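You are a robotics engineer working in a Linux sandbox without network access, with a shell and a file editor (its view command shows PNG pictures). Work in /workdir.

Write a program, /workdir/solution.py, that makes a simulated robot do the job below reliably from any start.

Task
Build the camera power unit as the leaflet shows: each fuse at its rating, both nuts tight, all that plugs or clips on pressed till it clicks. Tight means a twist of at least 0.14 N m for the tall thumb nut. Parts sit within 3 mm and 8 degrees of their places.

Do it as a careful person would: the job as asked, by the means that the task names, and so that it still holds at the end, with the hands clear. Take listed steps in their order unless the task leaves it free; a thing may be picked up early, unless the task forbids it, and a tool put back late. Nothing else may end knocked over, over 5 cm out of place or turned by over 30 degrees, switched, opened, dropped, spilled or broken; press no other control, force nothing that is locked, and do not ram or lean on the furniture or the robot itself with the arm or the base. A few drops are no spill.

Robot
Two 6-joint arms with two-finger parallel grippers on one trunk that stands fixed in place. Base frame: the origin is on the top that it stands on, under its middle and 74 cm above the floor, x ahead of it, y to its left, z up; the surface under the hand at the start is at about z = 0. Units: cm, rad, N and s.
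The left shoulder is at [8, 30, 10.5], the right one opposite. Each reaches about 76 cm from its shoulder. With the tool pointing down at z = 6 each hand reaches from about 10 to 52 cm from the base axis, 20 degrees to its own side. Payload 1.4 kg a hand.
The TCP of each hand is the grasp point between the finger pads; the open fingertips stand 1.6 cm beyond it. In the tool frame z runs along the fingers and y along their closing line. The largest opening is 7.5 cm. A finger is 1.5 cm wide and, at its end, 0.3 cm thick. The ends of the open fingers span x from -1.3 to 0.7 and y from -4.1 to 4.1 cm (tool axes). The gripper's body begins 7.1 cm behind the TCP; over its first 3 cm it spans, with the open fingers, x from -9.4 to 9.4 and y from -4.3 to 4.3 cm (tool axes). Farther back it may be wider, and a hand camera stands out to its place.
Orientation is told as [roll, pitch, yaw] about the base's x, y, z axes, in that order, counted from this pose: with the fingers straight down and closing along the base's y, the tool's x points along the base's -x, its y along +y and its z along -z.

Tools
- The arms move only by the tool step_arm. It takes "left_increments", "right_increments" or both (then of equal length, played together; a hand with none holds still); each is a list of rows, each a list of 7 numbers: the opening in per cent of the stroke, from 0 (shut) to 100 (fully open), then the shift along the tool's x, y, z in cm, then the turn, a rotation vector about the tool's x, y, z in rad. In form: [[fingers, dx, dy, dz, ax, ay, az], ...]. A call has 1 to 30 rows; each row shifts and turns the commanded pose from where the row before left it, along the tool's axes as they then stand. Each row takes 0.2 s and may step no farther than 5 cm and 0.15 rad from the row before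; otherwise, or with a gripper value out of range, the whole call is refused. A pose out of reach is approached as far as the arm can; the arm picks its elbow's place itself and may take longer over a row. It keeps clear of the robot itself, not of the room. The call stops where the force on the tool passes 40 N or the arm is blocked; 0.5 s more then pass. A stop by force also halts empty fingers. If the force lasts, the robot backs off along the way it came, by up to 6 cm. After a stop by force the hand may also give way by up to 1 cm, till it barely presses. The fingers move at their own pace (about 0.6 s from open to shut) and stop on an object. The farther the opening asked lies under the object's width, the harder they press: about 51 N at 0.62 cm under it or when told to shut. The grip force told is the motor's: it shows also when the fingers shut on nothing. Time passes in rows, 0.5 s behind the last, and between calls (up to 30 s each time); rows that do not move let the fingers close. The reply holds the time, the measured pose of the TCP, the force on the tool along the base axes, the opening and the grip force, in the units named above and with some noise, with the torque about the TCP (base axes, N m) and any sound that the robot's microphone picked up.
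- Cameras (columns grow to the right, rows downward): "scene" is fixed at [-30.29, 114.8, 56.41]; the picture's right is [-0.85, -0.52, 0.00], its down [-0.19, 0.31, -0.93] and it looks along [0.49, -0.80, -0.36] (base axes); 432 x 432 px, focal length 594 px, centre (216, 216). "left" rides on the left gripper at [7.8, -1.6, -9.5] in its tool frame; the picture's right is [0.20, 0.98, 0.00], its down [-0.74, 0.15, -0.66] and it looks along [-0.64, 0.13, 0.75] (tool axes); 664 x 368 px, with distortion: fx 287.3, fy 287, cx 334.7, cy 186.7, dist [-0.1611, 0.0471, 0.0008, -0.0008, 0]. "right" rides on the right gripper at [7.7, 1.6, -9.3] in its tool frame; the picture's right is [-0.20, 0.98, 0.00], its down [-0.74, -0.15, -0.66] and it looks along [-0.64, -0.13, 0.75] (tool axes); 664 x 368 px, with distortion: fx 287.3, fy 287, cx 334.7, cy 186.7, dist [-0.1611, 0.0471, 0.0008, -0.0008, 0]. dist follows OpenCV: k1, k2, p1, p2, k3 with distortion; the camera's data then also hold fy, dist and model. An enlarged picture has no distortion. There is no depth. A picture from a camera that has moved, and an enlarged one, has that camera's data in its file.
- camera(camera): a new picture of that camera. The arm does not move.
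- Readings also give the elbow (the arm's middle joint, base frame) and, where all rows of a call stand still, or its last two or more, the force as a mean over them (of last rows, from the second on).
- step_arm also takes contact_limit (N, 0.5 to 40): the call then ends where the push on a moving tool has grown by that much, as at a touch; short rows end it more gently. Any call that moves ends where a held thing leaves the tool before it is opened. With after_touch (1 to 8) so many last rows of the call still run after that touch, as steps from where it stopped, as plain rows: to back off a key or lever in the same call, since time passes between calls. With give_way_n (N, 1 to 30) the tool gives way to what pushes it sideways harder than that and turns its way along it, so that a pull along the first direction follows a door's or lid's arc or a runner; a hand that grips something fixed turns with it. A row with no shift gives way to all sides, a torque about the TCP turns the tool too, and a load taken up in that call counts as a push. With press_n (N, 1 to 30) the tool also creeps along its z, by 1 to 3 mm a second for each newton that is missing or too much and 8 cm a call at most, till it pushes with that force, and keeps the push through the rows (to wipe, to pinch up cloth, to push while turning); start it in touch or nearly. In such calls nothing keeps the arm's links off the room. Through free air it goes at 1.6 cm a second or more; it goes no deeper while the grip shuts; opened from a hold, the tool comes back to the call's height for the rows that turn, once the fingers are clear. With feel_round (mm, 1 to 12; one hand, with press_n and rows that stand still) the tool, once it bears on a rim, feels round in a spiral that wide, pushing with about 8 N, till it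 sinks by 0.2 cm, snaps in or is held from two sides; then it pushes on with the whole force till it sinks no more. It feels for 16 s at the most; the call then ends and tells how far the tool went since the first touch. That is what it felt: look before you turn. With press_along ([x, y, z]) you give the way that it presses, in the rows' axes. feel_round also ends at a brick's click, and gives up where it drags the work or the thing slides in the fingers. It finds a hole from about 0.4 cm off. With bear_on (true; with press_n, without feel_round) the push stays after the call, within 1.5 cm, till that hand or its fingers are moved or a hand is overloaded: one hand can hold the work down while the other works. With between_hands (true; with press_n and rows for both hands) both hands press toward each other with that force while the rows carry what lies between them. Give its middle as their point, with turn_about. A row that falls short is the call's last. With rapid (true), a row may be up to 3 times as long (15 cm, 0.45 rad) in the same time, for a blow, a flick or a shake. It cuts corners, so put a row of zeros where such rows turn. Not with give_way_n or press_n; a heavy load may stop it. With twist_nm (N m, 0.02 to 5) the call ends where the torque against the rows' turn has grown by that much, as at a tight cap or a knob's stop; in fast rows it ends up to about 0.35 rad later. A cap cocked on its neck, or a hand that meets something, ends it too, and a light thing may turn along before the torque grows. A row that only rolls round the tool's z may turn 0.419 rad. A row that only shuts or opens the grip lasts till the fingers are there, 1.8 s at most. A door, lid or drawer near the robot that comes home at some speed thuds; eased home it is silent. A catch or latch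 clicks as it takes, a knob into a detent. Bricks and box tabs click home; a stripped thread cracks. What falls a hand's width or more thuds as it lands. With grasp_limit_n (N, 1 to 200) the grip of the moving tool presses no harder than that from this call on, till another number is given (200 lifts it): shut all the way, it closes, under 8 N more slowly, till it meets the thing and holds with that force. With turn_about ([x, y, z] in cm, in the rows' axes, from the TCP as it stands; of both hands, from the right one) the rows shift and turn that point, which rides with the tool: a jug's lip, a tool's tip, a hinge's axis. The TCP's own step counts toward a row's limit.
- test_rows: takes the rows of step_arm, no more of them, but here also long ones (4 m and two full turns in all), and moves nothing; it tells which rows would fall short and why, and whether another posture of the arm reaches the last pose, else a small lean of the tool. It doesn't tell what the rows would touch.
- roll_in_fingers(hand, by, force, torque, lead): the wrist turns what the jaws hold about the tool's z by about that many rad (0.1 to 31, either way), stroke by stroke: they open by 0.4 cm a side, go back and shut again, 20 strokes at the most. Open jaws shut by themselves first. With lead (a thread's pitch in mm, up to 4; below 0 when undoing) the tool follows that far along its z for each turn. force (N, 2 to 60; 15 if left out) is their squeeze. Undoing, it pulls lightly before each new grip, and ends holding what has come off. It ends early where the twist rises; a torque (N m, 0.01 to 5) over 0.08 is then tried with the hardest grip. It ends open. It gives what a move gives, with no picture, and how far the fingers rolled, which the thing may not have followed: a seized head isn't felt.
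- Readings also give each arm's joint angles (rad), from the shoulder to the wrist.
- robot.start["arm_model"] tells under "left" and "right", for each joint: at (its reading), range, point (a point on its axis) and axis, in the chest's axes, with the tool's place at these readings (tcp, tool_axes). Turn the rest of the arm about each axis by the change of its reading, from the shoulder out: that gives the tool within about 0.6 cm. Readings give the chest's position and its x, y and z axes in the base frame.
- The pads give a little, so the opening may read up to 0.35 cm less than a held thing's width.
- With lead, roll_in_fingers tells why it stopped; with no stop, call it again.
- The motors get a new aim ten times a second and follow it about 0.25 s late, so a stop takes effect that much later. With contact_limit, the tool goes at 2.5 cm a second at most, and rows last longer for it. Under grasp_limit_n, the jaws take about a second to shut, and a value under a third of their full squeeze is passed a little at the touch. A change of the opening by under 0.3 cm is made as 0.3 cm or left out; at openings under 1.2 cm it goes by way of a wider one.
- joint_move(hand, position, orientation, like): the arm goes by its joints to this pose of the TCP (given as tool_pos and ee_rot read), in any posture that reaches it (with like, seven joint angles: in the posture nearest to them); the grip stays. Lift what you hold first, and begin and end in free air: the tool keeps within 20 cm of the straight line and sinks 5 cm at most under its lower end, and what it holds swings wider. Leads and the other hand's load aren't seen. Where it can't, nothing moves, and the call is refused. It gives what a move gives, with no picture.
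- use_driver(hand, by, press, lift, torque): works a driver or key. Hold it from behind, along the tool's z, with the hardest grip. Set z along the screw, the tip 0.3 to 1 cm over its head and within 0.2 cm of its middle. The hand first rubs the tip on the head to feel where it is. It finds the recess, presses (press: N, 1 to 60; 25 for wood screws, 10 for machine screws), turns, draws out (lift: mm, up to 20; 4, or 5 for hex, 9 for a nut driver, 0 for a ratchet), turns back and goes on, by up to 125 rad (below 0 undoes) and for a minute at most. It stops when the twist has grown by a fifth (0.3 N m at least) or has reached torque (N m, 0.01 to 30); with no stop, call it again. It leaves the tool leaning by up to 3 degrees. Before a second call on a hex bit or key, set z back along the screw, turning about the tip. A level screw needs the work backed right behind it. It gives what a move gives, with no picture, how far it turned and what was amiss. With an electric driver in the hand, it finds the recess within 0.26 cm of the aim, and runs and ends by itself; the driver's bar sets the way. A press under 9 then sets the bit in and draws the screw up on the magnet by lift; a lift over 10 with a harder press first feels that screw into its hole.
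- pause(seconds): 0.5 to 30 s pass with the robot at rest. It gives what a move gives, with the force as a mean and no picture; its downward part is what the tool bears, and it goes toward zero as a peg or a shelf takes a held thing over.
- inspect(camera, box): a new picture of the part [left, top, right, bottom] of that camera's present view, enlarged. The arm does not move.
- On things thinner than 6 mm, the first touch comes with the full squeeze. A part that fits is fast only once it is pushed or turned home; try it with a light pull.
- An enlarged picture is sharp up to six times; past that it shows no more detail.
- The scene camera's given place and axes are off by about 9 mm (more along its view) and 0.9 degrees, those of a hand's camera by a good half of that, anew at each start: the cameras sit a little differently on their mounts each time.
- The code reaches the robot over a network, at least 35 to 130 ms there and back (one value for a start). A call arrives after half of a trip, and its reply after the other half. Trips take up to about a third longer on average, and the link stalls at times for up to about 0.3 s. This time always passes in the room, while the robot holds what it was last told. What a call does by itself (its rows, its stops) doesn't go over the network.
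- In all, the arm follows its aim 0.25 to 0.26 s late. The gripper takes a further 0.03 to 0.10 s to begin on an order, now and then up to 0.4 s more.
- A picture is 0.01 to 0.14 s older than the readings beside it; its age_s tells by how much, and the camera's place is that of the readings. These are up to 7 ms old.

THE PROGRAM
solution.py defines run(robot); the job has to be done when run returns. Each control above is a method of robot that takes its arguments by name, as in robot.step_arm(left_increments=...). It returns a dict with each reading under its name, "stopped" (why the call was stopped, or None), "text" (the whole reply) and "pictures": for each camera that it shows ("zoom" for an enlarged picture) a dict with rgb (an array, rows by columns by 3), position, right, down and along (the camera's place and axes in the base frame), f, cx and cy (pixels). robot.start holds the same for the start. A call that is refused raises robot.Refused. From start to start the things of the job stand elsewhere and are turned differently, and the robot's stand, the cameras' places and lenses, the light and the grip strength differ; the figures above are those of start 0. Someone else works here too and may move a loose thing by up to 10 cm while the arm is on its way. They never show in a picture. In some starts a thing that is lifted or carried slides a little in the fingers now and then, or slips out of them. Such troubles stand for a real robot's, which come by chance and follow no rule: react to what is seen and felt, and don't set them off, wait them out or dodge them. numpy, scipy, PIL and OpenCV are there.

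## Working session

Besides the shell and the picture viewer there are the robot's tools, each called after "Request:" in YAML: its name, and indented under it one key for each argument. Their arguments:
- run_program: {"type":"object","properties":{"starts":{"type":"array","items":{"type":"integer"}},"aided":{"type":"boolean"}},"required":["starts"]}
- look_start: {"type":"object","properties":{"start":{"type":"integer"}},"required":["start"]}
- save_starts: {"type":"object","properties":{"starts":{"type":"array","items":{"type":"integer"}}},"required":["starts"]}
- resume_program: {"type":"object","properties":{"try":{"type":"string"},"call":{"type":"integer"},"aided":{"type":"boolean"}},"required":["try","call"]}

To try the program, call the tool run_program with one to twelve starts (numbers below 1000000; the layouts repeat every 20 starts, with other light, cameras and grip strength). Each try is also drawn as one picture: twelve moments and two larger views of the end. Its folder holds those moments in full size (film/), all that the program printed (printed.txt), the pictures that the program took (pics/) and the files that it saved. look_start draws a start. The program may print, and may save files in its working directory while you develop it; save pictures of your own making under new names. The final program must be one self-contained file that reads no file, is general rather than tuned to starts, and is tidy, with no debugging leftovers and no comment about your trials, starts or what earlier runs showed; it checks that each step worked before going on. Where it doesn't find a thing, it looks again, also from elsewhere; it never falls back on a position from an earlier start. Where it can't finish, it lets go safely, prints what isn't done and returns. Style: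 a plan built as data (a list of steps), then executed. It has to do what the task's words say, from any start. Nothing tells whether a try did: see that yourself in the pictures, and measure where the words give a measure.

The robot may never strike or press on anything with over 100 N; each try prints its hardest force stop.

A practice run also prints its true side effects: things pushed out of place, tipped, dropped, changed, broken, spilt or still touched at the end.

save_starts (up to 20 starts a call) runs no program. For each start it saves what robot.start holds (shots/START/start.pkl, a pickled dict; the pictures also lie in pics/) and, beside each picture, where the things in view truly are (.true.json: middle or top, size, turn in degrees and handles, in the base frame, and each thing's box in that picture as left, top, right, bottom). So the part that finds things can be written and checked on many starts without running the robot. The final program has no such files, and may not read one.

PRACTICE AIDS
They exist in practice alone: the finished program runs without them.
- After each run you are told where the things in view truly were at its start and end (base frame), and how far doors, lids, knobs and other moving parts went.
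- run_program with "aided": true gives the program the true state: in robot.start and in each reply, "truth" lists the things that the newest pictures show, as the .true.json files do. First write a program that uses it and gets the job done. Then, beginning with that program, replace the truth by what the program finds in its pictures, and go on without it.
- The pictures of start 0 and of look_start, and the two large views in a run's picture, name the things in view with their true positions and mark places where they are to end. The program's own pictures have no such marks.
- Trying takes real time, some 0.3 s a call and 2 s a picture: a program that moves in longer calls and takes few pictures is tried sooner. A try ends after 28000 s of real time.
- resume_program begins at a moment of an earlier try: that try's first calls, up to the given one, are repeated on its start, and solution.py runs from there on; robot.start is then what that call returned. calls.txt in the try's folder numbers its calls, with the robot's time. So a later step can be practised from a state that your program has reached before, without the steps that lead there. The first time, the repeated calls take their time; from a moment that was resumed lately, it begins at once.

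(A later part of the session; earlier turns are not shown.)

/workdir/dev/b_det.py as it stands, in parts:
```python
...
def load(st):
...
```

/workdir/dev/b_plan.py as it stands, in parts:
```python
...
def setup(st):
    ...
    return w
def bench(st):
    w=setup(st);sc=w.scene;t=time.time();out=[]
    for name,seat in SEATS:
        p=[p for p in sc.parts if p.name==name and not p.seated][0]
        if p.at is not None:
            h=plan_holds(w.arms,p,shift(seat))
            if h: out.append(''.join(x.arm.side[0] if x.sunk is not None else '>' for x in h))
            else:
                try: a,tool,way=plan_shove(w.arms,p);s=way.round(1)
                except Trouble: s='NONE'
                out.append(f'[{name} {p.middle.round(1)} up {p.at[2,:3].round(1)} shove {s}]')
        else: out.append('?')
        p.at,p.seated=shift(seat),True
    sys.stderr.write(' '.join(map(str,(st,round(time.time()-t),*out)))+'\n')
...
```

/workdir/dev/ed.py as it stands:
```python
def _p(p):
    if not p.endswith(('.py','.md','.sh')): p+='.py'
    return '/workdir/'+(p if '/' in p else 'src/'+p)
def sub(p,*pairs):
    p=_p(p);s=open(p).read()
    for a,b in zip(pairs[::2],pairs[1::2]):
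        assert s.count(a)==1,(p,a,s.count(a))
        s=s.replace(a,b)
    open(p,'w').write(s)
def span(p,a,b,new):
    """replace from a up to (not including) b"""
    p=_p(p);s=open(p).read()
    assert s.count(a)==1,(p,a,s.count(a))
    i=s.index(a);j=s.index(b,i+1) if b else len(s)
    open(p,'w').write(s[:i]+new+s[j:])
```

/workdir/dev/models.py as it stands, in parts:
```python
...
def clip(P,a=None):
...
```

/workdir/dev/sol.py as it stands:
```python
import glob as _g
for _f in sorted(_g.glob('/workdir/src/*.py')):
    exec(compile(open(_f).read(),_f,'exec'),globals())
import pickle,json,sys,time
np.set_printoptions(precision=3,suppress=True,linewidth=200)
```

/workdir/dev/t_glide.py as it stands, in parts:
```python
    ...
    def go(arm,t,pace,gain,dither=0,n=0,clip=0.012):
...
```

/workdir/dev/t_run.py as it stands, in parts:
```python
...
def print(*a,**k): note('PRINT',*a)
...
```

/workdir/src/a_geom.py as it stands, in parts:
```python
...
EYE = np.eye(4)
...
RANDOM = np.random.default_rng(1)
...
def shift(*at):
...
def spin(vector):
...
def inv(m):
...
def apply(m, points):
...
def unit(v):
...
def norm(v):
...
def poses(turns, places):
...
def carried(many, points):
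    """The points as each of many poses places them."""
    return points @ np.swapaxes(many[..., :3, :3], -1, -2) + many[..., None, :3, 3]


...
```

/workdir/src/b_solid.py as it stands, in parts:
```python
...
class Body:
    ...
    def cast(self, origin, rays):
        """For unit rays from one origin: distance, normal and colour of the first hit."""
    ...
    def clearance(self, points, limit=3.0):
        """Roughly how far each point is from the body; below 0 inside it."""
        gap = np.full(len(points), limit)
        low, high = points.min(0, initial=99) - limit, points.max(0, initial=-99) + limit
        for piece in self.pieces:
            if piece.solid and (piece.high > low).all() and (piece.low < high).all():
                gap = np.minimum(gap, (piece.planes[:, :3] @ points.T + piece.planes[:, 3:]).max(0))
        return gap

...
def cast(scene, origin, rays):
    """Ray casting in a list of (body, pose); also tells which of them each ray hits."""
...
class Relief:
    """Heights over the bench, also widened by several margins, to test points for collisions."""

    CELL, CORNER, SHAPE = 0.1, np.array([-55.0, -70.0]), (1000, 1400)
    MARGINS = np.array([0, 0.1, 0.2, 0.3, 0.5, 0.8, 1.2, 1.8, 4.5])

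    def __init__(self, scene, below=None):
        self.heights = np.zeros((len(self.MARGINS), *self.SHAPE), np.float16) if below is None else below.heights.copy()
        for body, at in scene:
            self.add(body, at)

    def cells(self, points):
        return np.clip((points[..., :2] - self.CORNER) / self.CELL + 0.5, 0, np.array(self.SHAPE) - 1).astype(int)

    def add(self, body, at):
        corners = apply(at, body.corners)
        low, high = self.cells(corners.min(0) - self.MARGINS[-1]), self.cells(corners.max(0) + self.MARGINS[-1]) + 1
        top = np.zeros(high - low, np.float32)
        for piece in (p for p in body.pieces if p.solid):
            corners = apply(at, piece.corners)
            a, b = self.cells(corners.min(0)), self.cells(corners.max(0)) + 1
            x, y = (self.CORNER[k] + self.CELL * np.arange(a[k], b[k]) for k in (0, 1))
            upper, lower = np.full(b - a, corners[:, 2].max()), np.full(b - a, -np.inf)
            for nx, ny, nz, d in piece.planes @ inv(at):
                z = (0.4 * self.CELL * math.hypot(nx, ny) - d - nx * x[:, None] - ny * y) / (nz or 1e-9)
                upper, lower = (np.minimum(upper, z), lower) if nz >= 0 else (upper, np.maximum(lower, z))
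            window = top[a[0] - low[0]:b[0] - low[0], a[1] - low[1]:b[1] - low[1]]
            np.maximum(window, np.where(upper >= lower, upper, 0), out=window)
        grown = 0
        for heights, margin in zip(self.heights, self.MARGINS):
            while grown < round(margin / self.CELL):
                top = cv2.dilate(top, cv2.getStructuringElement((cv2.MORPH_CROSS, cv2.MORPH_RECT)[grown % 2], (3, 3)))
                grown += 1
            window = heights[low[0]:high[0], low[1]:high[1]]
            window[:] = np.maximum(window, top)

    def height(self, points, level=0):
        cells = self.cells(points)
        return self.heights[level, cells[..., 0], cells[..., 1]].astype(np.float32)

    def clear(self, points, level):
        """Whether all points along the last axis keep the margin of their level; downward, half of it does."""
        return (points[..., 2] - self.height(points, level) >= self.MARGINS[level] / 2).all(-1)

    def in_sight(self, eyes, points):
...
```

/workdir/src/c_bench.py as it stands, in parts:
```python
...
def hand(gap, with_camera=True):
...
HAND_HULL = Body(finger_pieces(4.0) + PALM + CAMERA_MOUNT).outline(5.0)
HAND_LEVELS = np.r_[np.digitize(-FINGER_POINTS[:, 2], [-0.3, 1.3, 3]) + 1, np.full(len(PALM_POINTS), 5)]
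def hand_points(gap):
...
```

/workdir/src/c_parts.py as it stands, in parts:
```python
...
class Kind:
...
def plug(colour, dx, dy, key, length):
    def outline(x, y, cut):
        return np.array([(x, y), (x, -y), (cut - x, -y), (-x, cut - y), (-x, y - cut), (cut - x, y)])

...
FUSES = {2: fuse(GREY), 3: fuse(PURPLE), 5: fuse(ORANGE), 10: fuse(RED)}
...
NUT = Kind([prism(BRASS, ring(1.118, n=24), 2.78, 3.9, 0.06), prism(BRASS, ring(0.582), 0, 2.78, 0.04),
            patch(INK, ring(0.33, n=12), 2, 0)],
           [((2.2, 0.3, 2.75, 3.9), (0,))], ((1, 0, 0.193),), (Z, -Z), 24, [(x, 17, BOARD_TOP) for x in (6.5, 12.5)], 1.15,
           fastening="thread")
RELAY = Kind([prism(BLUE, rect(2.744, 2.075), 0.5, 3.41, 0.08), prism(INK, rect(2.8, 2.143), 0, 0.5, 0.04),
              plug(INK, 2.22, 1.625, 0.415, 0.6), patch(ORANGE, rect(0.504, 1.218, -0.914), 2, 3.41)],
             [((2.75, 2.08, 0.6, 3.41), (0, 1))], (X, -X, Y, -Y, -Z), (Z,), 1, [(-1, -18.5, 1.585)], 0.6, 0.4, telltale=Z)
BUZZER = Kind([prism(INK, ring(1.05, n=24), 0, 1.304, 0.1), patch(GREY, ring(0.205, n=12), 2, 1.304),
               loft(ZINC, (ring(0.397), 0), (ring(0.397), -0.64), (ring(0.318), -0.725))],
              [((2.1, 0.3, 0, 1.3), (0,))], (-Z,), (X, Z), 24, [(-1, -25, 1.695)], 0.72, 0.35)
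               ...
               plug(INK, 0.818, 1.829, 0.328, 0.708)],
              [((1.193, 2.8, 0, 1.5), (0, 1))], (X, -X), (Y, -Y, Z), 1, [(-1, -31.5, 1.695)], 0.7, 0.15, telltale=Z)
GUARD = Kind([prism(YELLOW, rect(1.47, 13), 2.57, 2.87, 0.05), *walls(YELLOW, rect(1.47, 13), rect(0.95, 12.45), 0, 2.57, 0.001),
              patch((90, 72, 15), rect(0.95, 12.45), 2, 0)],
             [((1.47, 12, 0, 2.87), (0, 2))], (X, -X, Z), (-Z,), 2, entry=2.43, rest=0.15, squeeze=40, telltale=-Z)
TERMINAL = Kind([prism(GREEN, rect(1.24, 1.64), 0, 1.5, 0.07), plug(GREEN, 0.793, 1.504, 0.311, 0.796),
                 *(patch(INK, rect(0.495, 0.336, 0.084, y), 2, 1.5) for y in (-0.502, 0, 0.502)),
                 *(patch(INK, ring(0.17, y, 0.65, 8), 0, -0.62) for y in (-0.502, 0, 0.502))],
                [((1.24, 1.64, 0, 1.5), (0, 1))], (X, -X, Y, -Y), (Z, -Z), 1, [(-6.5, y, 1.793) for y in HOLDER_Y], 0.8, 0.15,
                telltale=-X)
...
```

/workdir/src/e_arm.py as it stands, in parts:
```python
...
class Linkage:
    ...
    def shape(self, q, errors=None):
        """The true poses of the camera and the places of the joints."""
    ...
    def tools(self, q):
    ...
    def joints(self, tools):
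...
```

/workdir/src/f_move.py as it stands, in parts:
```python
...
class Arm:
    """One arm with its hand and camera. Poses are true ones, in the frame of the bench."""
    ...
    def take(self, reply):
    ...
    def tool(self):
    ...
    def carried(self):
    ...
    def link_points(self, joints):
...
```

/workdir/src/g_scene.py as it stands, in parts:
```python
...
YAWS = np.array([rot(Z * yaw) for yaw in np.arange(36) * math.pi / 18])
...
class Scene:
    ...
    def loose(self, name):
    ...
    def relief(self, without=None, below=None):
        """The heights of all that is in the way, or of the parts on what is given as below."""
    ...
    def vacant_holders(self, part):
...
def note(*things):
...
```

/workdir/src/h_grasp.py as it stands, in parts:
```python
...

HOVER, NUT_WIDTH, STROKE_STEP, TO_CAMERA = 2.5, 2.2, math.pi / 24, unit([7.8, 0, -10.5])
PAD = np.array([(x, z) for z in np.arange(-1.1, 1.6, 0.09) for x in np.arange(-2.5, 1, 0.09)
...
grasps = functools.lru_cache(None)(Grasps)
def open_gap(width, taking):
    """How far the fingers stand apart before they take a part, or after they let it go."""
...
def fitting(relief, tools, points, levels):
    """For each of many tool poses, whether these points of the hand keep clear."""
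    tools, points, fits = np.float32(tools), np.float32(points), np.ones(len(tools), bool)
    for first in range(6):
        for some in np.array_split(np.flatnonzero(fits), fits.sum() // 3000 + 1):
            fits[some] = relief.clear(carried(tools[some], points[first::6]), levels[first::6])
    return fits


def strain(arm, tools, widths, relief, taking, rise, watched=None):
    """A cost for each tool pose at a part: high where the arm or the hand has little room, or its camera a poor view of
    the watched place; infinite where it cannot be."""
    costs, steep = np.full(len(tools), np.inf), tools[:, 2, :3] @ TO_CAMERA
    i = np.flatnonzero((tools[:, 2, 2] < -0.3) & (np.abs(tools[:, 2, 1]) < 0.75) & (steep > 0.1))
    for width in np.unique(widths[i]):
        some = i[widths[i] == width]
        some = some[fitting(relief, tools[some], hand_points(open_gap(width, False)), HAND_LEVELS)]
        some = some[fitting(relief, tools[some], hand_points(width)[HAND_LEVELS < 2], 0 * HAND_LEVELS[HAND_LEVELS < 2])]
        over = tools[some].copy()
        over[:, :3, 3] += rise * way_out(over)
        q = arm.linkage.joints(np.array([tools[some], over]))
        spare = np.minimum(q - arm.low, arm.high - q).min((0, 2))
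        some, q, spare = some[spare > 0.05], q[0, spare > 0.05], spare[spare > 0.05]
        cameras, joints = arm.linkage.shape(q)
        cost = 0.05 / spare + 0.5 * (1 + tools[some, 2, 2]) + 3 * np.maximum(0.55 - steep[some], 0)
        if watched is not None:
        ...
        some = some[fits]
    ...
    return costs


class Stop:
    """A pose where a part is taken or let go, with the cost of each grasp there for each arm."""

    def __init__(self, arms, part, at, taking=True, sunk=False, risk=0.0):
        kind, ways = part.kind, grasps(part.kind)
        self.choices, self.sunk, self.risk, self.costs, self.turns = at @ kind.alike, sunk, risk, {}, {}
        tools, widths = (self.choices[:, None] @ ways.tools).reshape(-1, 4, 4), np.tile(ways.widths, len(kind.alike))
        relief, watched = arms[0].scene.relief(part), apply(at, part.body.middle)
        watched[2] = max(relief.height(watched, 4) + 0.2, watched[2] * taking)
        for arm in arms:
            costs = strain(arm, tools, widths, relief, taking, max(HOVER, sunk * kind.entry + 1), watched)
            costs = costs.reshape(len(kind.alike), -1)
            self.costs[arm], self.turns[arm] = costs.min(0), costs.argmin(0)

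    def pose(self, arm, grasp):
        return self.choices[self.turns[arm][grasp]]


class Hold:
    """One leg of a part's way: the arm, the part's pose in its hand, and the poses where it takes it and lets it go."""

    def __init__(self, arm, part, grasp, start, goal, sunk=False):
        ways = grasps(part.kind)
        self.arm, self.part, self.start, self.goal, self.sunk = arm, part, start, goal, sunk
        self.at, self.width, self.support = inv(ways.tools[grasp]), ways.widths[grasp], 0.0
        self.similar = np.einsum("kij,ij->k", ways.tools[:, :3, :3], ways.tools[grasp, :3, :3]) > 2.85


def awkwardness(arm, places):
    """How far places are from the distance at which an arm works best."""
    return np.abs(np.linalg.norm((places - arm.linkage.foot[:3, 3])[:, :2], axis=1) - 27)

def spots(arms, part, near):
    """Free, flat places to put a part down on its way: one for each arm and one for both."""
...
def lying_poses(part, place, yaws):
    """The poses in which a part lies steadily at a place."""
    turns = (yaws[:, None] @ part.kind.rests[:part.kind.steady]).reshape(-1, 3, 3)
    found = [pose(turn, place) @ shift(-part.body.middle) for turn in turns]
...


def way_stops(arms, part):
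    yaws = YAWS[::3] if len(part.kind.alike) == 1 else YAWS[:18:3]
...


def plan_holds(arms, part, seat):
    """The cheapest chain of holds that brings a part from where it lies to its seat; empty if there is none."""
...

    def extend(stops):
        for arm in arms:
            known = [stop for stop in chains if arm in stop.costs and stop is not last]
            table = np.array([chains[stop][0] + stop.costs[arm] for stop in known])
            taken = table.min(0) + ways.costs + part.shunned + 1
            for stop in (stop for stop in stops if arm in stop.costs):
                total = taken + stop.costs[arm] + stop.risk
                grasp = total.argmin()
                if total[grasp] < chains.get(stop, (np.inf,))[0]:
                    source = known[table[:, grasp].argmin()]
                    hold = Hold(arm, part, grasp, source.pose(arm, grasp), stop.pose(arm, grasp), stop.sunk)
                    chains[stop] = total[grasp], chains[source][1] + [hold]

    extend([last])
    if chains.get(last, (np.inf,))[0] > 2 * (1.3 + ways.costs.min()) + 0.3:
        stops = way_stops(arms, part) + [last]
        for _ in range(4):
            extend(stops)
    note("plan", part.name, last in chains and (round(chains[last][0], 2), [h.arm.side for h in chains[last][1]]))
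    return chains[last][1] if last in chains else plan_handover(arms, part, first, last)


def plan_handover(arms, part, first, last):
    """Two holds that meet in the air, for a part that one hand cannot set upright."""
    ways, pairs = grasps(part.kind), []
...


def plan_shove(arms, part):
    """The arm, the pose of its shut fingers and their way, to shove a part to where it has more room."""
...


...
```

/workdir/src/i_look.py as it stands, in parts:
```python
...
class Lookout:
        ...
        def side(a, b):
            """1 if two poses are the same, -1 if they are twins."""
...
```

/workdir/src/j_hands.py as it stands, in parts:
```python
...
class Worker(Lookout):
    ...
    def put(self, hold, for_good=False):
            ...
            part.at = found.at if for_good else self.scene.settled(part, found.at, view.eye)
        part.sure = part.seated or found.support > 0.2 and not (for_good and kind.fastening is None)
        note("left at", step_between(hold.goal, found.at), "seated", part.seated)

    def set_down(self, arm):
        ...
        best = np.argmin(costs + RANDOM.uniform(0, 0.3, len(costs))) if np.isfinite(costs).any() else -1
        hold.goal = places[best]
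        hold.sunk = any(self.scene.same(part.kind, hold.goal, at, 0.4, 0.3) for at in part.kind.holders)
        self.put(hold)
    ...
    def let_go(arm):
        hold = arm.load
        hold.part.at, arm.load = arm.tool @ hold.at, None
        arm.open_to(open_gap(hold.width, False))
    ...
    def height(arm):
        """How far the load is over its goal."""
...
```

```bash
cd /workdir/dev; cat > e3.py <<'E'
from ed import *
sub('a_geom','''    return points @ np.swapaxes(many[..., :3, :3], -1, -2) + many[..., None, :3, 3]
''','''    placed = many[:, :3].transpose(1, 0, 2).reshape(-1, 4) @ np.c_[points, np.ones(len(points))].T.astype(many.dtype)
    return placed.reshape(3, len(many), len(points)).transpose(1, 2, 0)
''')
span('b_solid','        gap = np.full(len(points), limit)\n','    def outline(','''        gaps, near = np.full(len(points), limit), np.arange(len(points))
        for axis in range(3):
            along = points[near, axis]
            near = near[(along > self.low[axis] - limit) & (along < self.high[axis] + limit)]
        for piece in (p for p in self.pieces if p.solid and len(near)):
            gaps[near] = np.minimum(gaps[near], (piece.planes[:, :3] @ points[near].T + piece.planes[:, 3:]).max(0))
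        return gaps

''')
sub('b_solid','''    CELL, CORNER, SHAPE = 0.1, np.array([-55.0, -70.0]), (1000, 1400)''','''    CELL, STEP, CORNER, SHAPE = 0.1, 0.005, (-50.0, -68.0), (900, 1360)''',
'np.float16) if below','np.int16) if below',
'''        return np.clip((points[..., :2] - self.CORNER) / self.CELL + 0.5, 0, np.array(self.SHAPE) - 1).astype(int)
''','''        return np.array([np.clip((points[..., k] - self.CORNER[k]) / self.CELL + 0.5, 0, self.SHAPE[k] - 1) for k in (0, 1)], np.int32)
''','''        grown = 0
''','''        top, grown = np.int16(np.rint(top / self.STEP)), 0
''','''        cells = self.cells(points)
        return self.heights[level, cells[..., 0], cells[..., 1]].astype(np.float32)
''','''        row, column = self.cells(points)
        layer = np.int32(np.asarray(level) % len(self.MARGINS) * self.SHAPE[0])
        return self.heights.take((layer + row) * self.SHAPE[1] + column) * np.float32(self.STEP)
''','''        return (points[..., 2] - self.height(points, level) >= self.MARGINS[level] / 2).all(-1)
''','''        return (points[..., 2] >= self.height(points, level) + np.float32(self.MARGINS[level] / 2)).all(-1)
''')
sub('h_grasp','''    for first in range(6):
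        for some in np.array_split(np.flatnonzero(fits), fits.sum() // 3000 + 1):
            fits[some] = relief.clear(carried(tools[some], points[first::6]), levels[first::6])
''','''    for share in (slice(0, None, 16), slice(2, None, 4), slice(None)):
        for some in np.array_split(np.flatnonzero(fits), fits.sum() * len(points[share]) // 60000 + 1):
            fits[some] = relief.clear(carried(tools[some], points[share]), levels[share])
''')
sub('h_grasp','''        some = some[fitting(relief, tools[some], hand_points(open_gap(width, False)), HAND_LEVELS)]
        some = some[fitting(relief, tools[some], hand_points(width)[HAND_LEVELS < 2], 0 * HAND_LEVELS[HAND_LEVELS < 2])]
        over =''','''        over =''','''        cameras, joints = arm.linkage.shape(q)
        cost = 0.05 / spare''','''        fits = fitting(relief, tools[some], hand_points(open_gap(width, False)), HAND_LEVELS)
        fits[fits] = relief.clear(carried(tools[some[fits]], hand_points(width)[HAND_LEVELS < 2]), 0)
        some, spare, (cameras, joints) = some[fits], spare[fits], arm.linkage.shape(q[fits])
        cost = 0.05 / spare''')
E
python3 e3.py; grep -n "carried(" ../src/d_*.py; cat > t.py <<'E'
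from b_plan import *
w=setup(3);sc=w.scene
print(len(HAND_LEVELS),len(HAND_HULL),{n:len(grasps(k).tools) for n,k in (('f',FUSES[2]),('t',TERMINAL),('g',GUARD),('n',NUT),('b',BUZZER),('r',RELAY))})
for name,seat in SEATS[:11]:
    p=[p for p in sc.parts if p.name==name and not p.seated][0];p.at,p.seated=shift(seat),True
p=sc.loose('terminal block')
for at,k in ((p.at,{}),(shift(SEATS[11][1]),dict(taking=False,sunk=True))):
    s=Stop(w.arms,p,at,**k);print({a.side:(np.isfinite(c).sum(),c.min()) for a,c in s.costs.items()})
E
python3 t.py
```

```text
578 61 {'f': 12460, 't': 10732, 'g': 7828, 'n': 2908, 'b': 3148, 'r': 13552}
{'left': (np.int64(152), np.float64(0.3947992562920624)), 'right': (np.int64(61), np.float64(0.3664245226281029))}
{'left': (np.int64(1017), np.float64(0.09019898846485078)), 'right': (np.int64(630), np.float64(0.12756236601368104))}
```

```bash
cd /workdir/dev; python3 - <<'E'
from ed import *
sub('h_grasp',' & (steep > 0.1))',')','3 * np.maximum(0.55 - steep[some], 0)','1.5 * np.maximum(0.45 - steep[some], 0)')
sub('h_grasp','''[h.arm.side for h in chains[last][1]]))''','''[(h.arm.side[0], h.sunk, *(round(float((p @ inv(h.at))[2, :3] @ TO_CAMERA), 2) for p in (h.start, h.goal))) for h in chains[last][1]]))''')
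E
python3 -m cProfile -s tottime b_plan.py 3 | head -44
```

```text
         6780895 function calls (6763782 primitive calls) in 35.377 seconds

   Ordered by: internal time

   ncalls  tottime  percall  cumtime  percall filename:lineno(function)
    40033    3.514    0.000    4.708    0.000 a_geom.py:108(carried)
       25    3.028    0.121    5.517    0.221 h_grasp.py:16(on_faces)
   150370    2.918    0.000    2.918    0.000 {method 'reduce' of 'numpy.ufunc' objects}
     4848    2.412    0.000    5.098    0.001 e_arm.py:11(forward)
     1608    2.275    0.001    3.152    0.002 e_arm.py:30(backward)
    45399    1.594    0.000    2.794    0.000 b_solid.py:136(cells)
    42581    1.578    0.000    1.578    0.000 {method 'take' of 'numpy.ndarray' objects}
    42579    1.509    0.000    5.857    0.000 b_solid.py:161(height)
    19392    1.429    0.000    1.429    0.000 e_arm.py:16(link)
    14557    0.840    0.000    0.855    0.000 shape_base.py:380(stack)
      960    0.833    0.001   27.686    0.029 h_grasp.py:96(__init__)
    41406    0.831    0.000    6.983    0.000 b_solid.py:166(clear)
     1340    0.828    0.001   26.302    0.020 h_grasp.py:65(strain)
     1606    0.733    0.000    9.291    0.006 e_arm.py:92(joints)
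     1602    0.646    0.000    1.539    0.001 f_move.py:88(clear_of_itself)
   247954    0.640    0.000    0.640    0.000 {built-in method numpy.array}
    43493    0.602    0.000    0.835    0.000 _index_tricks_impl.py:344(__getitem__)
     2136    0.582    0.000    0.699    0.000 b_solid.py:58(clearance)
    95616    0.568    0.000    0.568    0.000 _methods.py:98(_clip)
     8093    0.562    0.000    0.983    0.000 numeric.py:1556(cross)
     3226    0.470    0.000    5.929    0.002 e_arm.py:76(misreading)
     6408    0.396    0.000   11.342    0.002 h_grasp.py:56(fitting)
   153589    0.257    0.000    0.347    0.000 _twodim_base_impl.py:176(eye)
     4851    0.230    0.000    0.280    0.000 a_geom.py:102(poses)
    70156    0.226    0.000    0.226    0.000 {method 'astype' of 'numpy.ndarray' objects}
    93349    0.218    0.000    0.218    0.000 {method 'reshape' of 'numpy.ndarray' objects}
      310    0.205    0.001    0.510    0.002 b_solid.py:139(add)
     1052    0.194    0.000    0.194    0.000 {built-in method numpy._core._multiarray_umath.c_einsum}
   153552    0.189    0.000    0.536    0.000 a_geom.py:23(pose)
    17412    0.177    0.000    0.177    0.000 {Rodrigues}
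     8040    0.159    0.000    0.846    0.000 e_arm.py:37(dot)
    13950    0.152    0.000    0.152    0.000 {dilate}
    16349    0.149    0.000    0.766    0.000 _linalg.py:2623(norm)
     9271    0.147    0.000    0.243    0.000 c_bench.py:90(hand_points)
    19249    0.146    0.000    0.340    0.000 _shape_base_impl.py:749(array_split)
    60950    0.143    0.000    0.215    0.000 numeric.py:1420(normalize_axis_tuple)
     1594    0.130    0.000    0.484    0.000 b_solid.py:170(in_sight)
   160358    0.113    0.000    0.113    0.000 {built-in method numpy.zeros}
    95616    0.110    0.000    0.811    0.000 fromnumeric.py:2241(clip)3 34 ll l l r r rr l [10 A fuse [ 0.8 38.8  0.6] up [ 0.9 -0.3  0.3] shove [-5.2  0.9  0. ]] l lll >l lll lll ll ll r rl
```

```bash
cd /workdir/dev; python3 - <<'E'
from ed import *
sub('h_grasp','''    for width in np.unique(widths[i]):
        some = i[widths[i] == width]
''','''    for width in np.unique(widths[i]):
        some = i[widths[i] == width]
        some = some[fitting(relief, tools[some], hand_points(open_gap(width, False))[::12], HAND_LEVELS[::12])]
''')
sub('dev/b_plan','''out.append(''.join(x.arm.side[0] if x.sunk is not None else '>' for x in h))''','''out.append(''.join((x.arm.side[0].upper() if (x.goal@inv(x.at))[2,:3]@TO_CAMERA<0.25 and x.sunk else x.arm.side[0]) if x.sunk is not None else '>' for x in h))''')
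E
(python3 b_plan.py 0 1 2 3 4 5 6 7 8 >/dev/null 2>o1 &  python3 b_plan.py 9 10 11 12 13 14 15 16 >/dev/null 2>o2; wait); cat o1 o2
```

```text
Still running in the background as job /tmp/bash_jobs.1000/e045f8bc6bc5 (pid 9304).
```

```bash
cd /workdir/dev; cat o1 o2; ps aux --sort=-%cpu | head -4 | cut -c1-150; which py-spy
```

```text
0 117 l l L lrr r rRr l lL lL lr >l l lLl llLl lLl r ?
1 107 l l R r r Rr L lR lL lrl >l lrl rrl Ll rl r rR
2 132 ll l l r r Rr lr l lr l >l rRl rrRl rRl lrRl r rR
3 110 ll L l r r Rr L [10 A fuse [ 0.8 38.8  0.6] up [ 0.9 -0.3  0.3] shove [-5.2  0.9  0. ]] l lll >l lLl lLl Ll Ll r rl
4 111 ll L r r r rRr l [10 A fuse [-0.2 34.3  1.3] up [-1.   0.  -0.2] shove [-4.   0.7  0. ]] lL l rl lrl ll rl rrl r rl
9 155 ll l lR rrr [buzzer [  5.5 -38.6   1.5] up [ 0.  -0.7 -0.7] shove [-4.2 -0.7  0. ]] rRr lR lR l [5 A fuse [-3.7 27.5  1.4] up [-1.  -0.1  0.2] shove [1.2 2.  0. ]] >l lRl lRl lLl Ll r rR
10 114 l r l rrrr r rRr l lr l lr >l lLl ll lrrll llr r rR
11 101 l l l r r rRr [3 A fuse [-2.6 29.5  1.2] up [-1. -0.  0.] shove [-1.2 -0.4  0. ]] ll ll ll >l l [terminal block [-17.   18.4   0.7] up [ 1.   0.1 -0. ] shove [ 2.6 -4.6  0. ]] lll lll r rR
12 99 ll l l rr r >l l l lL Ll >l [terminal block [11.1 -6.9  1.7] up [1.  0.1 0.1] shove [ 0.9 -5.2  0. ]] [terminal block [-9.2 19.1  1.5] up [ 1. -0.  0.] shove [-0.6 -3.2  0. ]] [terminal block [-16.   13.    0.6] up [ 1. -0.  0.] shove [ 1.8 -5.   0. ]] [terminal block [-3.1 22.2  1.5] up [ 1. -0.  0.] shove [-0.3 -1.5  0. ]] l rR
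13 86 lr L l r r rRr lr lrR lrR l rl [terminal block [14.1 12.3  1.5] up [ 1. -0.  0.] shove [-2.8  0.5  0. ]] lrl Ll rl r rR
USER       PID %CPU %MEM    VSZ   RSS TTY      STAT START   TIME COMMAND
```

```bash
cd /workdir/dev; kill -- -$(cat /tmp/bash_jobs.1000/e045f8bc6bc5/pid); sed -i '1i import os;os.environ["OPENBLAS_NUM_THREADS"]="1";os.environ["OMP_NUM_THREADS"]="1"' sol.py; cat > t.py <<'E'
from b_plan import *
import sol
w=setup(12);sc=w.scene
print([a.linkage.foot[:3,3] for a in w.arms])
for name,seat in SEATS[:11]:
    p=[p for p in sc.parts if p.name==name and not p.seated][0];p.at,p.seated=shift(seat),True
p=sc.loose('terminal block')
for flag in (1,0):
    if not flag: Arm.clear_of_itself=lambda s,c,j: np.ones(len(c),bool)
    t=time.time();h=plan_holds(w.arms,p,shift(SEATS[11][1]));print(time.time()-t,[(x.arm.side,x.goal[:3,3],x.goal[2,:3],(x.start@inv(x.at))[2,:3],(x.goal@inv(x.at))[2,:3]) for x in h])
    for x in h:
        for at in (x.start,x.goal):
            q=x.arm.linkage.joints(at@inv(x.at));print(q)
print(spots(w.arms,p,p.middle),[a[:3,3] for a in sc.vacant_holders(p)])
E
python3 t.py; python3 -c "
import pickle;s=pickle.load(open('/workdir/shots/0/start.pkl','rb'));print(s['arm_model']['left']['range'])"
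```

```text
[array([-20.321,  23.937,  10.48 ]), array([-21.055, -32.871,  10.48 ])]
2.0552561283111572 []
1.8226008415222168 []
[array([ 7.  , 22.  ,  0.92]), array([-16.,  -8.,   0.]), array([-16.,  -8.,   0.])] [array([-6.5  , 18.5  ,  1.793]), array([-6.5  , 18.5  ,  1.793]), array([-6.5  , 23.   ,  1.793]), array([-6.5  , 23.   ,  1.793]), array([-6.5  , 27.5  ,  1.793]), array([-6.5  , 27.5  ,  1.793]), array([-6.5  , 32.   ,  1.793]), array([-6.5  , 32.   ,  1.793])]
[[-2.58309, 3.01942], [-1.53589, 2.05949], [0.0, 0.0], [0.03491, 3.05433], [-1.53589, 1.53589], [0.03491, 3.10669], [-2.05949, 2.05949]]
```

```bash
cd /workdir/runs; for s in 212 213 211; do echo == $s; grep -h "plan terminal\|shove term\|OK term\|FAILED" 023_start$s/log.txt | cut -c1-140 | head -14; done; cat ../dev/win.sh
```

```text
== 212
== 213
== 211
[ 856 1829] FAILED 3 A fuse limit
[1406 2908] plan terminal block ((8.4), ['left', 'left', 'left'])
[1429 2947] plan terminal block ((6.34), ['left', 'left'])
[1461 3013] plan terminal block ((2.18), ['left'])
[1502 3102] OK terminal block 0 207
[1506 3111] plan terminal block False
[1506 3111] shove terminal block [-16.99 18.38 0.62] 0.04 [-1.07 -0.9 0. ] False left
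[1523 3136] plan terminal block False
[1523 3136] shove terminal block [-17.46 17.91 0.62] 0.03 [-1.21 -0.7 0. ] False left
[1538 3158] plan terminal block False
[1538 3158] shove terminal block [-18.07 17.48 0.62] 0.05 [-1.32 0.48 0. ] False left
[1555 3179] shove terminal block [-18.67 17.75 0.62] 0.04 [1.38 0.24 0. ] False left
[1566 3197] plan terminal block False
[1566 3198] shove terminal block [-18.12 17.63 0.62] 0.06 [-0.24 -1.38 0. ] False left
#!/bin/bash
# win.sh RUN START t0 t1 [grep -v pattern]
sed -E 's/^\[ *([0-9]+) +([0-9]+)\]/\1/' /workdir/runs/$1_start$2/log.txt | awk -v a=$3 -v b=$4 '$1>=a && $1<=b' | grep -v "${5:-anchor\|suspect\|in hand}" | sed -E 's/\(([-0-9.]+)\)/\1/g; s/-0\.([] ])/0\1/g; s/0\.([] ])/0\1/g; s/([^0-9])0\.([0-9])/\1.\2/g; s/ \]/]/g' | cut -c1-${W:-125}
```

```bash
cd /workdir/dev; python3 - <<'E'
from ed import *
span('h_grasp','class Stop:','class Hold:','''class Stop:
    """A pose where a part is taken or let go, with the cost of each grasp there for each arm.

    From a pose that is tipped about an axis, the part falls onto the stop that is given as then.
    """

    def __init__(self, arms, part, at, taking=True, sunk=False, risk=0.0, then=None, axis=None):
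        kind, ways = part.kind, grasps(part.kind)
        self.at, self.choices, self.sunk, self.risk, self.then, self.costs, self.turns = at, at @ kind.alike, sunk, risk, then or self, {}, {}
        tools, widths = (self.choices[:, None] @ ways.tools).reshape(-1, 4, 4), np.tile(ways.widths, len(kind.alike))
        some = np.flatnonzero(np.abs(tools[:, :3, 1] @ axis) > 0.9) if then else slice(None)
        relief, watched = arms[0].scene.relief(part), apply(at, part.body.middle)
        watched[2] = max(relief.height(watched, 4) + 0.2, watched[2] * taking)
        for arm in arms:
            costs = np.full((len(kind.alike), len(ways.tools)), np.inf)
            costs.ravel()[some] = strain(arm, tools[some], widths[some], relief, taking, max(HOVER, sunk * kind.entry + 1), watched)
            self.costs[arm], self.turns[arm] = costs.min(0), costs.argmin(0)

    def pose(self, arm, grasp):
        return self.choices[self.turns[arm][grasp]]

    def tipped(self, part):
        """The stops at which the part stands on one of its edges and falls onto this one."""
        corners = apply(self.at, part.body.corners)
        for axis in (sign * axis for axis in self.at[:3, :3].T for sign in (1, -1) if abs(axis[2]) < 0.1):
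            turn = spin(axis * min(0.4, 0.6 * math.atan2(np.ptp(corners @ np.cross(axis, Z)), np.ptp(corners[:, 2]))))
            edge = corners[apply(turn, corners)[:, 2].argmin()]
            yield Stop(list(self.costs), part, shift(edge) @ turn @ shift(-edge) @ self.at, False, risk=0.8, then=self, axis=axis)


''')
sub('h_grasp','''    def __init__(self, arm, part, grasp, start, goal, sunk=False):
        ways = grasps(part.kind)
        self.arm, self.part, self.start, self.goal, self.sunk = arm, part, start, goal, sunk
''','''    def __init__(self, arm, part, grasp, start, goal, sunk=False, falls=EYE):
        ways = grasps(part.kind)
        self.arm, self.part, self.start, self.goal, self.sunk, self.falls = arm, part, start, goal, sunk, falls
''')
span('h_grasp','def way_stops(','def plan_holds','''def lying_stops(arms, part):
    yaws = YAWS[::3] if len(part.kind.alike) == 1 else YAWS[:18:3]
    return [Stop(near, part, at) for place, near in zip(spots(arms, part, part.middle), ([arms[0]], [arms[1]], arms))
            for at in lying_poses(part, place, yaws)]


''')
span('h_grasp','    def extend(stops):','    note("plan"','''    def extend(stops):
        """Add one more hold to the chains; gives the cost of the best one that ends in the seat."""
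        for arm in arms:
            known = [stop for stop in chains if arm in stop.costs and stop is not last]
            table = np.array([chains[stop][0] + stop.costs[arm] for stop in known])
            taken = table.min(0) + ways.costs + part.shunned + 1
            for stop in (stop for stop in stops + [last] if arm in stop.costs):
                total = taken + stop.costs[arm] + stop.risk
                grasp = total.argmin()
                if total[grasp] < chains.get(stop.then, (np.inf,))[0]:
                    source = known[table[:, grasp].argmin()]
                    hold = Hold(arm, part, grasp, source.pose(arm, grasp), stop.pose(arm, grasp), stop.sunk, stop.then.at @ inv(stop.at))
                    chains[stop.then] = total[grasp], chains[source][1] + [hold]
        return chains.get(last, (np.inf,))[0]

    one_hold = 1.3 + ways.costs.min()
    if extend([]) > 2 * one_hold + 0.3:
        lying = lying_stops(arms, part)
        stops = lying + [Stop(arms, part, at, sunk=True, risk=0.8) for at in arms[0].scene.vacant_holders(part)]
        if min(extend(stops) for _ in range(4)) > 3 * one_hold + 2:
            stops += [tipped for stop in lying[::2] for tipped in stop.tipped(part)]
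            for _ in range(4):
                extend(stops)
''')
sub('h_grasp','''    """One leg of a part's way: the arm, the part's pose in its hand, and the poses where it takes it and lets it go."""''',
'''    """One leg of a part's way: the arm, the part's pose in its hand, the poses where it takes it and lets it go, and how it then falls."""''')
sub('h_grasp','''    turns = (yaws[:, None] @ part.kind.rests[:part.kind.steady]).reshape(-1, 3, 3)''','''    turns = (yaws @ part.kind.rests[:part.kind.steady, None]).reshape(-1, 3, 3)''')
sub('c_parts','[((1.24, 1.64, 0, 1.5), (0, 1))]','[((1.24, 1.64, 0, 1.5), (0, 1)), ((0.7, 1.4, -0.796, 1.5), (2,))]')
sub('j_hands','''        hold.part.at, arm.load = arm.tool @ hold.at, None''','''        hold.part.at, arm.load = hold.falls @ arm.tool @ hold.at, None''',
'        hold.goal = places[best]\n','        hold.goal, hold.falls = places[best], EYE\n',
'''        part.sure = part.seated or found.support > 0.2 and not (for_good and kind.fastening is None)''',
'''        part.sure = part.seated or found.support > 0.2 and not (for_good and kind.fastening is None) and np.allclose(hold.falls, EYE)''')
sub('dev/b_plan',"if x.sunk is not None else '>' for x in h","+'^'*(not np.allclose(x.falls,EYE)) if x.sunk is not None else '>' for x in h")
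E
(python3 b_plan.py 0 1 2 3 4 5 6 7 8 >/dev/null 2>o1 &  python3 b_plan.py 9 10 11 12 13 14 15 16 >/dev/null 2>o2; wait); cat o1 o2
```

```text
0 51 l l L lrr r r^Rr l lL lL lr >l l l^l l^r lLl r ?
1 39 l l R r r Rr L lR lL lrl >l lrl rrl Ll rl r rR
2 36 ll l l r r Rr lr l lr l >l rRl rRl rRl r^Rl r rR
3 33 ll L l r r Rr L l^L l l^l >l lLl lLl Ll Ll r rl
4 37 ll L r r r rRr l [10 A fuse [-0.2 34.3  1.3] up [-1.   0.  -0.2] shove [-4.   0.7  0. ]] lL l rl lrl ll rl rrl r rl
5 39 lr r rR rr l rRr l ll ll lll >l lLl llr llr llr r rrR
6 48 >r l l r r rRr L lr lrR [5 A fuse [ 0.7 29.6  1.2] up [-1.  -0.   0.1] shove [ 2.8 -0.5  0. ]] >l l l^l l^r Ll r rR
7 47 l l l Rr R Rr lr l^L lL l >l l^l rrl Ll lrl r rR
8 46 ll l lL rr R Rr l l lL l >l lrl lrl Ll lrl r rR
9 59 ll l lR rrr [buzzer [  5.5 -38.6   1.5] up [ 0.  -0.7 -0.7] shove [-4.2 -0.7  0. ]] rRr lR lR l [5 A fuse [-3.7 27.5  1.4] up [-1.  -0.1  0.2] shove [1.2 2.  0. ]] >l ll^l rRl lRl Ll r rR
10 39 l r l r^rr r rRr l lr l lr >l lLl ll l^lll llr r rR
11 26 l l l r r rRr [3 A fuse [-2.6 29.5  1.2] up [-1. -0.  0.] shove [-1.2 -0.4  0. ]] l^l ll ll >l l l^l^l^lr lll lll r rR
12 32 ll l l rr r [tamper contact [  1.2 -34.7   1.6] up [ 1.  -0.   0.1] shove [5.  0.9 0. ]] l l lL Ll >l ll^L l^l l^ll l^ll l rR
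13 41 lr L l r r rRr lr lrR r^R l rl lrrl lrl Ll rl r rR
14 39 l l lL lrr r rRr l l ll l >l l^lL l^ll lll lll r rR
15 41 ll l l r r [tamper contact [  6.7 -40.1   0.6] up [1. 0. 0.] shove [-0.4  1.2  0. ]] L l lL l >l l lLl lLl lLl r rlL
16 49 l l l rr r rRr L l l^L lLl rl Ll lLl rRl lLl r R
```

```bash
cd /workdir/dev; cat > t.py <<'E'
from b_plan import *
for st in (12,15):
  w=setup(st);sc=w.scene
  for name,seat in SEATS[:5]:
    p=[p for p in sc.parts if p.name==name and not p.seated][0];p.at,p.seated=shift(seat),True
  p=sc.loose('tamper contact');seat=shift(SEATS[5][1]);ways=grasps(p.kind)
  first, last = Stop(w.arms, p, p.at), Stop(w.arms, p, seat, taking=False, sunk=True)
  print(st,p.at.round(2)[:3],[a.linkage.foot[:3,3] for a in w.arms])
  for n,s in (('first',first),('last',last),*[('holder',Stop(w.arms,p,at,sunk=True)) for at in sc.vacant_holders(p)]):
    for a,c in s.costs.items():
        ok=np.isfinite(c)&(np.abs(ways.tools[:,1,1])>0.9);ang=np.degrees(np.arctan2(-ways.tools[ok,0,2],-ways.tools[ok,2,2]))
        print(n,a.side,np.isfinite(c).sum(),np.unique(ang.round()))
  for k in range(3): t=time.time();print(len(plan_handover(w.arms,p,first,last)),time.time()-t)
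E
python3 t.py
```

```text
12 [[  0.15   0.11  -0.98   1.69]
 [ -0.01   0.99   0.11 -34.77]
 [  0.99  -0.01   0.15   1.52]] [array([-20.321,  23.937,  10.48 ]), array([-21.055, -32.871,  10.48 ])]
first left 0 []
first right 140 [ 30.  68.  75.  82.  90.  97. 105.]
last left 571 [-45. -38. -30. -23. -15.  -8.  -0.   8.]
last right 631 [-45. -38. -30. -23. -15.  -8.  -0.   8.  15.]
holder left 76 []
holder right 836 [-0.  8. 15. 22. 30.]
holder left 76 []
holder right 836 [-30. -23. -15.  -8.  -0.]
2 0.1979970932006836
0 0.1652541160583496
0 0.16947698593139648
15 [[  0.    -0.18  -0.98   7.15]
 [  0.     0.98  -0.18 -40.05]
 [  1.     0.     0.     0.6 ]] [array([-30.338,  33.112,  10.51 ]), array([-28.875, -26.291,  10.51 ])]
first left 0 []
first right 190 [38. 45. 52. 60. 68. 75. 82. 90. 97.]
last left 343 [-45. -38. -30. -23. -15.]
last right 542 [-45. -38. -30. -23. -15.  -8.  -0.]
holder left 0 []
holder right 669 [-60. -53. -45. -38. -30. -23. -15.  -8.  -0.   8.  15.]
holder left 0 []
holder right 669 [-15.  -8.  -0.   8.  15.  22.  30.  38.  45.  52.  60.]
0 0.14933133125305176
0 0.1510164737701416
0 0.15323448181152344
```

```bash
cd /workdir/dev; python3 - <<'E'
from ed import *
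span('h_grasp','def plan_handover(','def plan_shove','''def grasp_pairs(part, give_costs, take_costs):
    """Pairs of grasps that leave each other room, and the taker a view of the part; each after its cost."""
    ways = grasps(part.kind)
    give, take = (np.argsort(costs + RANDOM.uniform(0, 2, len(costs)))[:min(np.isfinite(costs).sum(), most)]
                  for costs, most in ((give_costs, 80), (take_costs, 200)))
    gaps = [open_gap(width, True) for width in ways.widths[take]]
    points = np.array([apply(tool, hand_points(gap)[::2]) for tool, gap in zip(ways.tools[take], gaps)])
    for a in give if len(take) else ():
        giver, undo, room = hand(round(open_gap(ways.widths[a], False), 1)), inv(ways.tools[a]), np.full(len(take), 1.0)
        for taker_back, giver_back in ((0, 0), (1.5, 0), (3.5, 0), (0, 1.5), (0, 3.5)):
            fits = room > 0.25
            placed = apply(undo, points[fits] - taker_back * ways.tools[take[fits], None, :3, 2]) + giver_back * Z
            room[fits] = np.minimum(room[fits], giver.clearance(placed.reshape(-1, 3), 1.0).reshape(placed.shape[:2]).min(1))
        costs = give_costs[a] + take_costs[take] + np.where(room > 0.25, 2 * (1 - room), np.inf)
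        for k in np.argsort(costs)[:min((room > 0.25).sum(), 4)]:
            eye = apply(undo @ ways.tools[take[k]], 12 * TO_CAMERA - 4 * Z)
            rays = apply(undo, part.kind.points) - eye
            hidden = np.mean(giver.cast(eye, unit(rays))[0] < np.linalg.norm(rays, axis=1))
            yield costs[k] + 4 * hidden ** 2, a, take[k]


def plan_handover(arms, part, first, last):
    """Two holds that meet in the air, and their cost."""
    ways, relief = grasps(part.kind), arms[0].scene.relief(part)
    pairs = [(*pair, giver, taker) for giver, taker in itertools.permutations(arms)
             for pair in grasp_pairs(part, first.costs[giver] + ways.costs + part.shunned, last.costs[taker] + ways.costs)]
    for cost, a, b, giver, taker in sorted(pairs, key=lambda pair: pair[0])[:60]:
        meetings = poses(Rotation.random(4000, RANDOM).as_matrix(), RANDOM.uniform((-14, -10, 10), (2, 10, 22), (4000, 3)))
        tools = [(arm, meetings @ ways.tools[grasp] @ shift(-back * Z)) for arm, grasp in ((giver, a), (taker, b)) for back in (0, 5)]
        q = [arm.linkage.joints(tool) for arm, tool in tools]
        spare = np.min([np.minimum(some - arm.low, arm.high - some).min(1) for (arm, _), some in zip(tools, q)], 0)
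        for i in np.argsort(-spare)[:min((spare > 0.2).sum(), 20)]:
            links = [arm.link_points(arm.linkage.shape(some[i, None])[1])[0] for (arm, _), some in zip(tools, q)]
            points = np.vstack([apply(tool[i], hand_points(4)) for _, tool in tools])
            if points[:, 2].min() > 9 and relief.clear(points - 2 * Z, -2) and relief.clear(np.vstack(links), -1) \\
                    and np.linalg.norm(links[0][:, None] - links[2], axis=2).min() > 16:
                return cost + HANDOVER_COST, [Hold(giver, part, a, first.pose(giver, a), meetings[i], None),
                                              Hold(taker, part, b, meetings[i], last.pose(taker, b), True)]
    return np.inf, []


''')
sub('h_grasp','HOVER, NUT_WIDTH,','HANDOVER_COST = 4.0\nHOVER, NUT_WIDTH,')
sub('h_grasp','''    return chains[last][1] if last in chains else plan_handover(arms, part, first, last)
''','''    best = chains.get(last, (np.inf, []))
    if best[0] > 2 * one_hold + HANDOVER_COST:
        best = min(best, plan_handover(arms, part, first, last), key=lambda plan: plan[0])
        note("   with handover", round(best[0], 2), len(best[1]))
    return best[1]
''')
sub('c_parts','[((1.193, 2.8, 0, 1.5), (0, 1))]','[((1.193, 2.8, 0, 1.5), (0, 1)), ((0.7, 1.7, -0.708, 1.613), (2,))]')
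sub('dev/b_plan','def bench(st):','import b_det,sol\nsol.note=print\ndef bench(st):')
E
(python3 b_plan.py 0 1 2 3 4 5 6 7 8 >p1 2>o1 &  python3 b_plan.py 9 10 11 12 13 14 15 16 >p2 2>o2; wait); cat o1 o2; grep -B1 "with hand" p2 | grep -v "^--" | sed 's/np.float64//g; s/\[.*//' | paste - - | head -40
```

```text
0 60 l l L lrr r >l l lL lL lr >l l l^l l^r >r r ?
1 49 l l R r r >l L lR lL >r >l >r >l Ll rl r rR
2 38 ll l l r r Rr lr l lr l >l >l >l >r >l r rR
3 43 ll L l r r Rr L l^L l >r >l >r >r Ll Ll r rl
4 50 ll L r r r >l l [10 A fuse [-0.2 34.3  1.3] up [-1.   0.  -0.2] shove [-4.   0.7  0. ]] lL l rl >r ll rl >r r rl
5 42 lr r rR rr l >l l ll ll >r >l >l >r >r >r r rrR
6 45 >r l l r r >l L lr >r >r >l l >l l^r Ll r rR
7 39 l l l Rr R Rr lr l^L lL l >l >r >l Ll >r r rR
8 51 ll l lL rr R Rr l l lL l >l >l >r Ll >l r rR
9 68 ll l lR rrr [buzzer [  5.5 -38.6   1.5] up [ 0.  -0.7 -0.7] shove [-4.2 -0.7  0. ]] >l lR lR l >r >l >r >l >r Ll r rR
10 47 l r l >l r >l l lr l lr >l >r ll >r >l r rR
11 29 l l l r r >l [3 A fuse [-2.6 29.5  1.2] up [-1. -0.  0.] shove [-1.2 -0.4  0. ]] l^l ll ll >l l >l >r >r r rR
12 45 ll l l rr r >l l l lL >r >l >l l^l >r >r l rR
13 58 lr L l r r >l lr >r >r l rl >r >l >r rl r rR
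14 45 l l lL >l r >l l l ll l >l >r >l >r >r r rR
15 37 ll l l r r >l L l lL l >l l >r >l >l r rlL
16 46 l l l rr r >l L l >r >r rl Ll >r >l >r r R
plan buzzer False	   with handover inf 0
plan tamper contact ((8.05), 	   with handover 5.74 2
plan 5 A fuse False	   with handover 7.63 2
plan fuse guard False	   with handover 6.18 2
plan terminal block ((8.88), 	   with handover 7.1 2
plan terminal block ((8.73), 	   with handover 6.99 2
plan terminal block ((9.02), 	   with handover 6.96 2
plan relay ((8.29), 	   with handover 5.91 2
plan tamper contact ((8.34), 	   with handover 5.92 2
plan fuse guard False	   with handover 6.07 2
plan terminal block ((8.34), 	   with handover 7.01 2
plan terminal block ((11.76), 	   with handover 6.96 2
plan terminal block ((8.84), 	   with handover 6.86 2
plan tamper contact ((7.95), 	   with handover 5.91 2
plan 10 A fuse ((7.74), 	   with handover 7.74 2
plan fuse guard False	   with handover 5.96 2
plan terminal block ((18.52), 	   with handover 6.91 2
plan terminal block ((9.03), 	   with handover 7.14 2
plan terminal block ((8.6), 	   with handover 6.95 2
plan tamper contact False	   with handover 5.89 2
plan 5 A fuse ((7.93), 	   with handover 7.12 2
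plan fuse guard False	   with handover 5.67 2
plan terminal block ((8.62), 	   with handover 6.92 2
plan terminal block ((9.18), 	   with handover 6.95 2
plan terminal block ((9.55), 	   with handover 7.55 2
plan tamper contact ((8.94), 	   with handover 6.04 2
plan 10 A fuse ((8.5), 	   with handover 7.46 2
plan 2 A fuse ((8.21), 	   with handover 7.58 2
plan terminal block ((9.97), 	   with handover 7.13 2
plan terminal block ((7.86), 	   with handover 6.95 2
plan terminal block ((8.05), 	   with handover 7.57 2
plan relay ((7.34), 	   with handover 5.83 2
plan tamper contact ((7.96), 	   with handover 5.82 2
plan fuse guard False	   with handover 5.7 2
plan terminal block ((8.32), 	   with handover 7.2 2
plan terminal block ((9.4), 	   with handover 7.01 2
plan terminal block ((10.23), 	   with handover 6.91 2
plan terminal block ((9.36), 	   with handover 6.96 2
plan tamper contact False	   with handover 5.77 2
plan fuse guard False	   with handover 5.8 2
```

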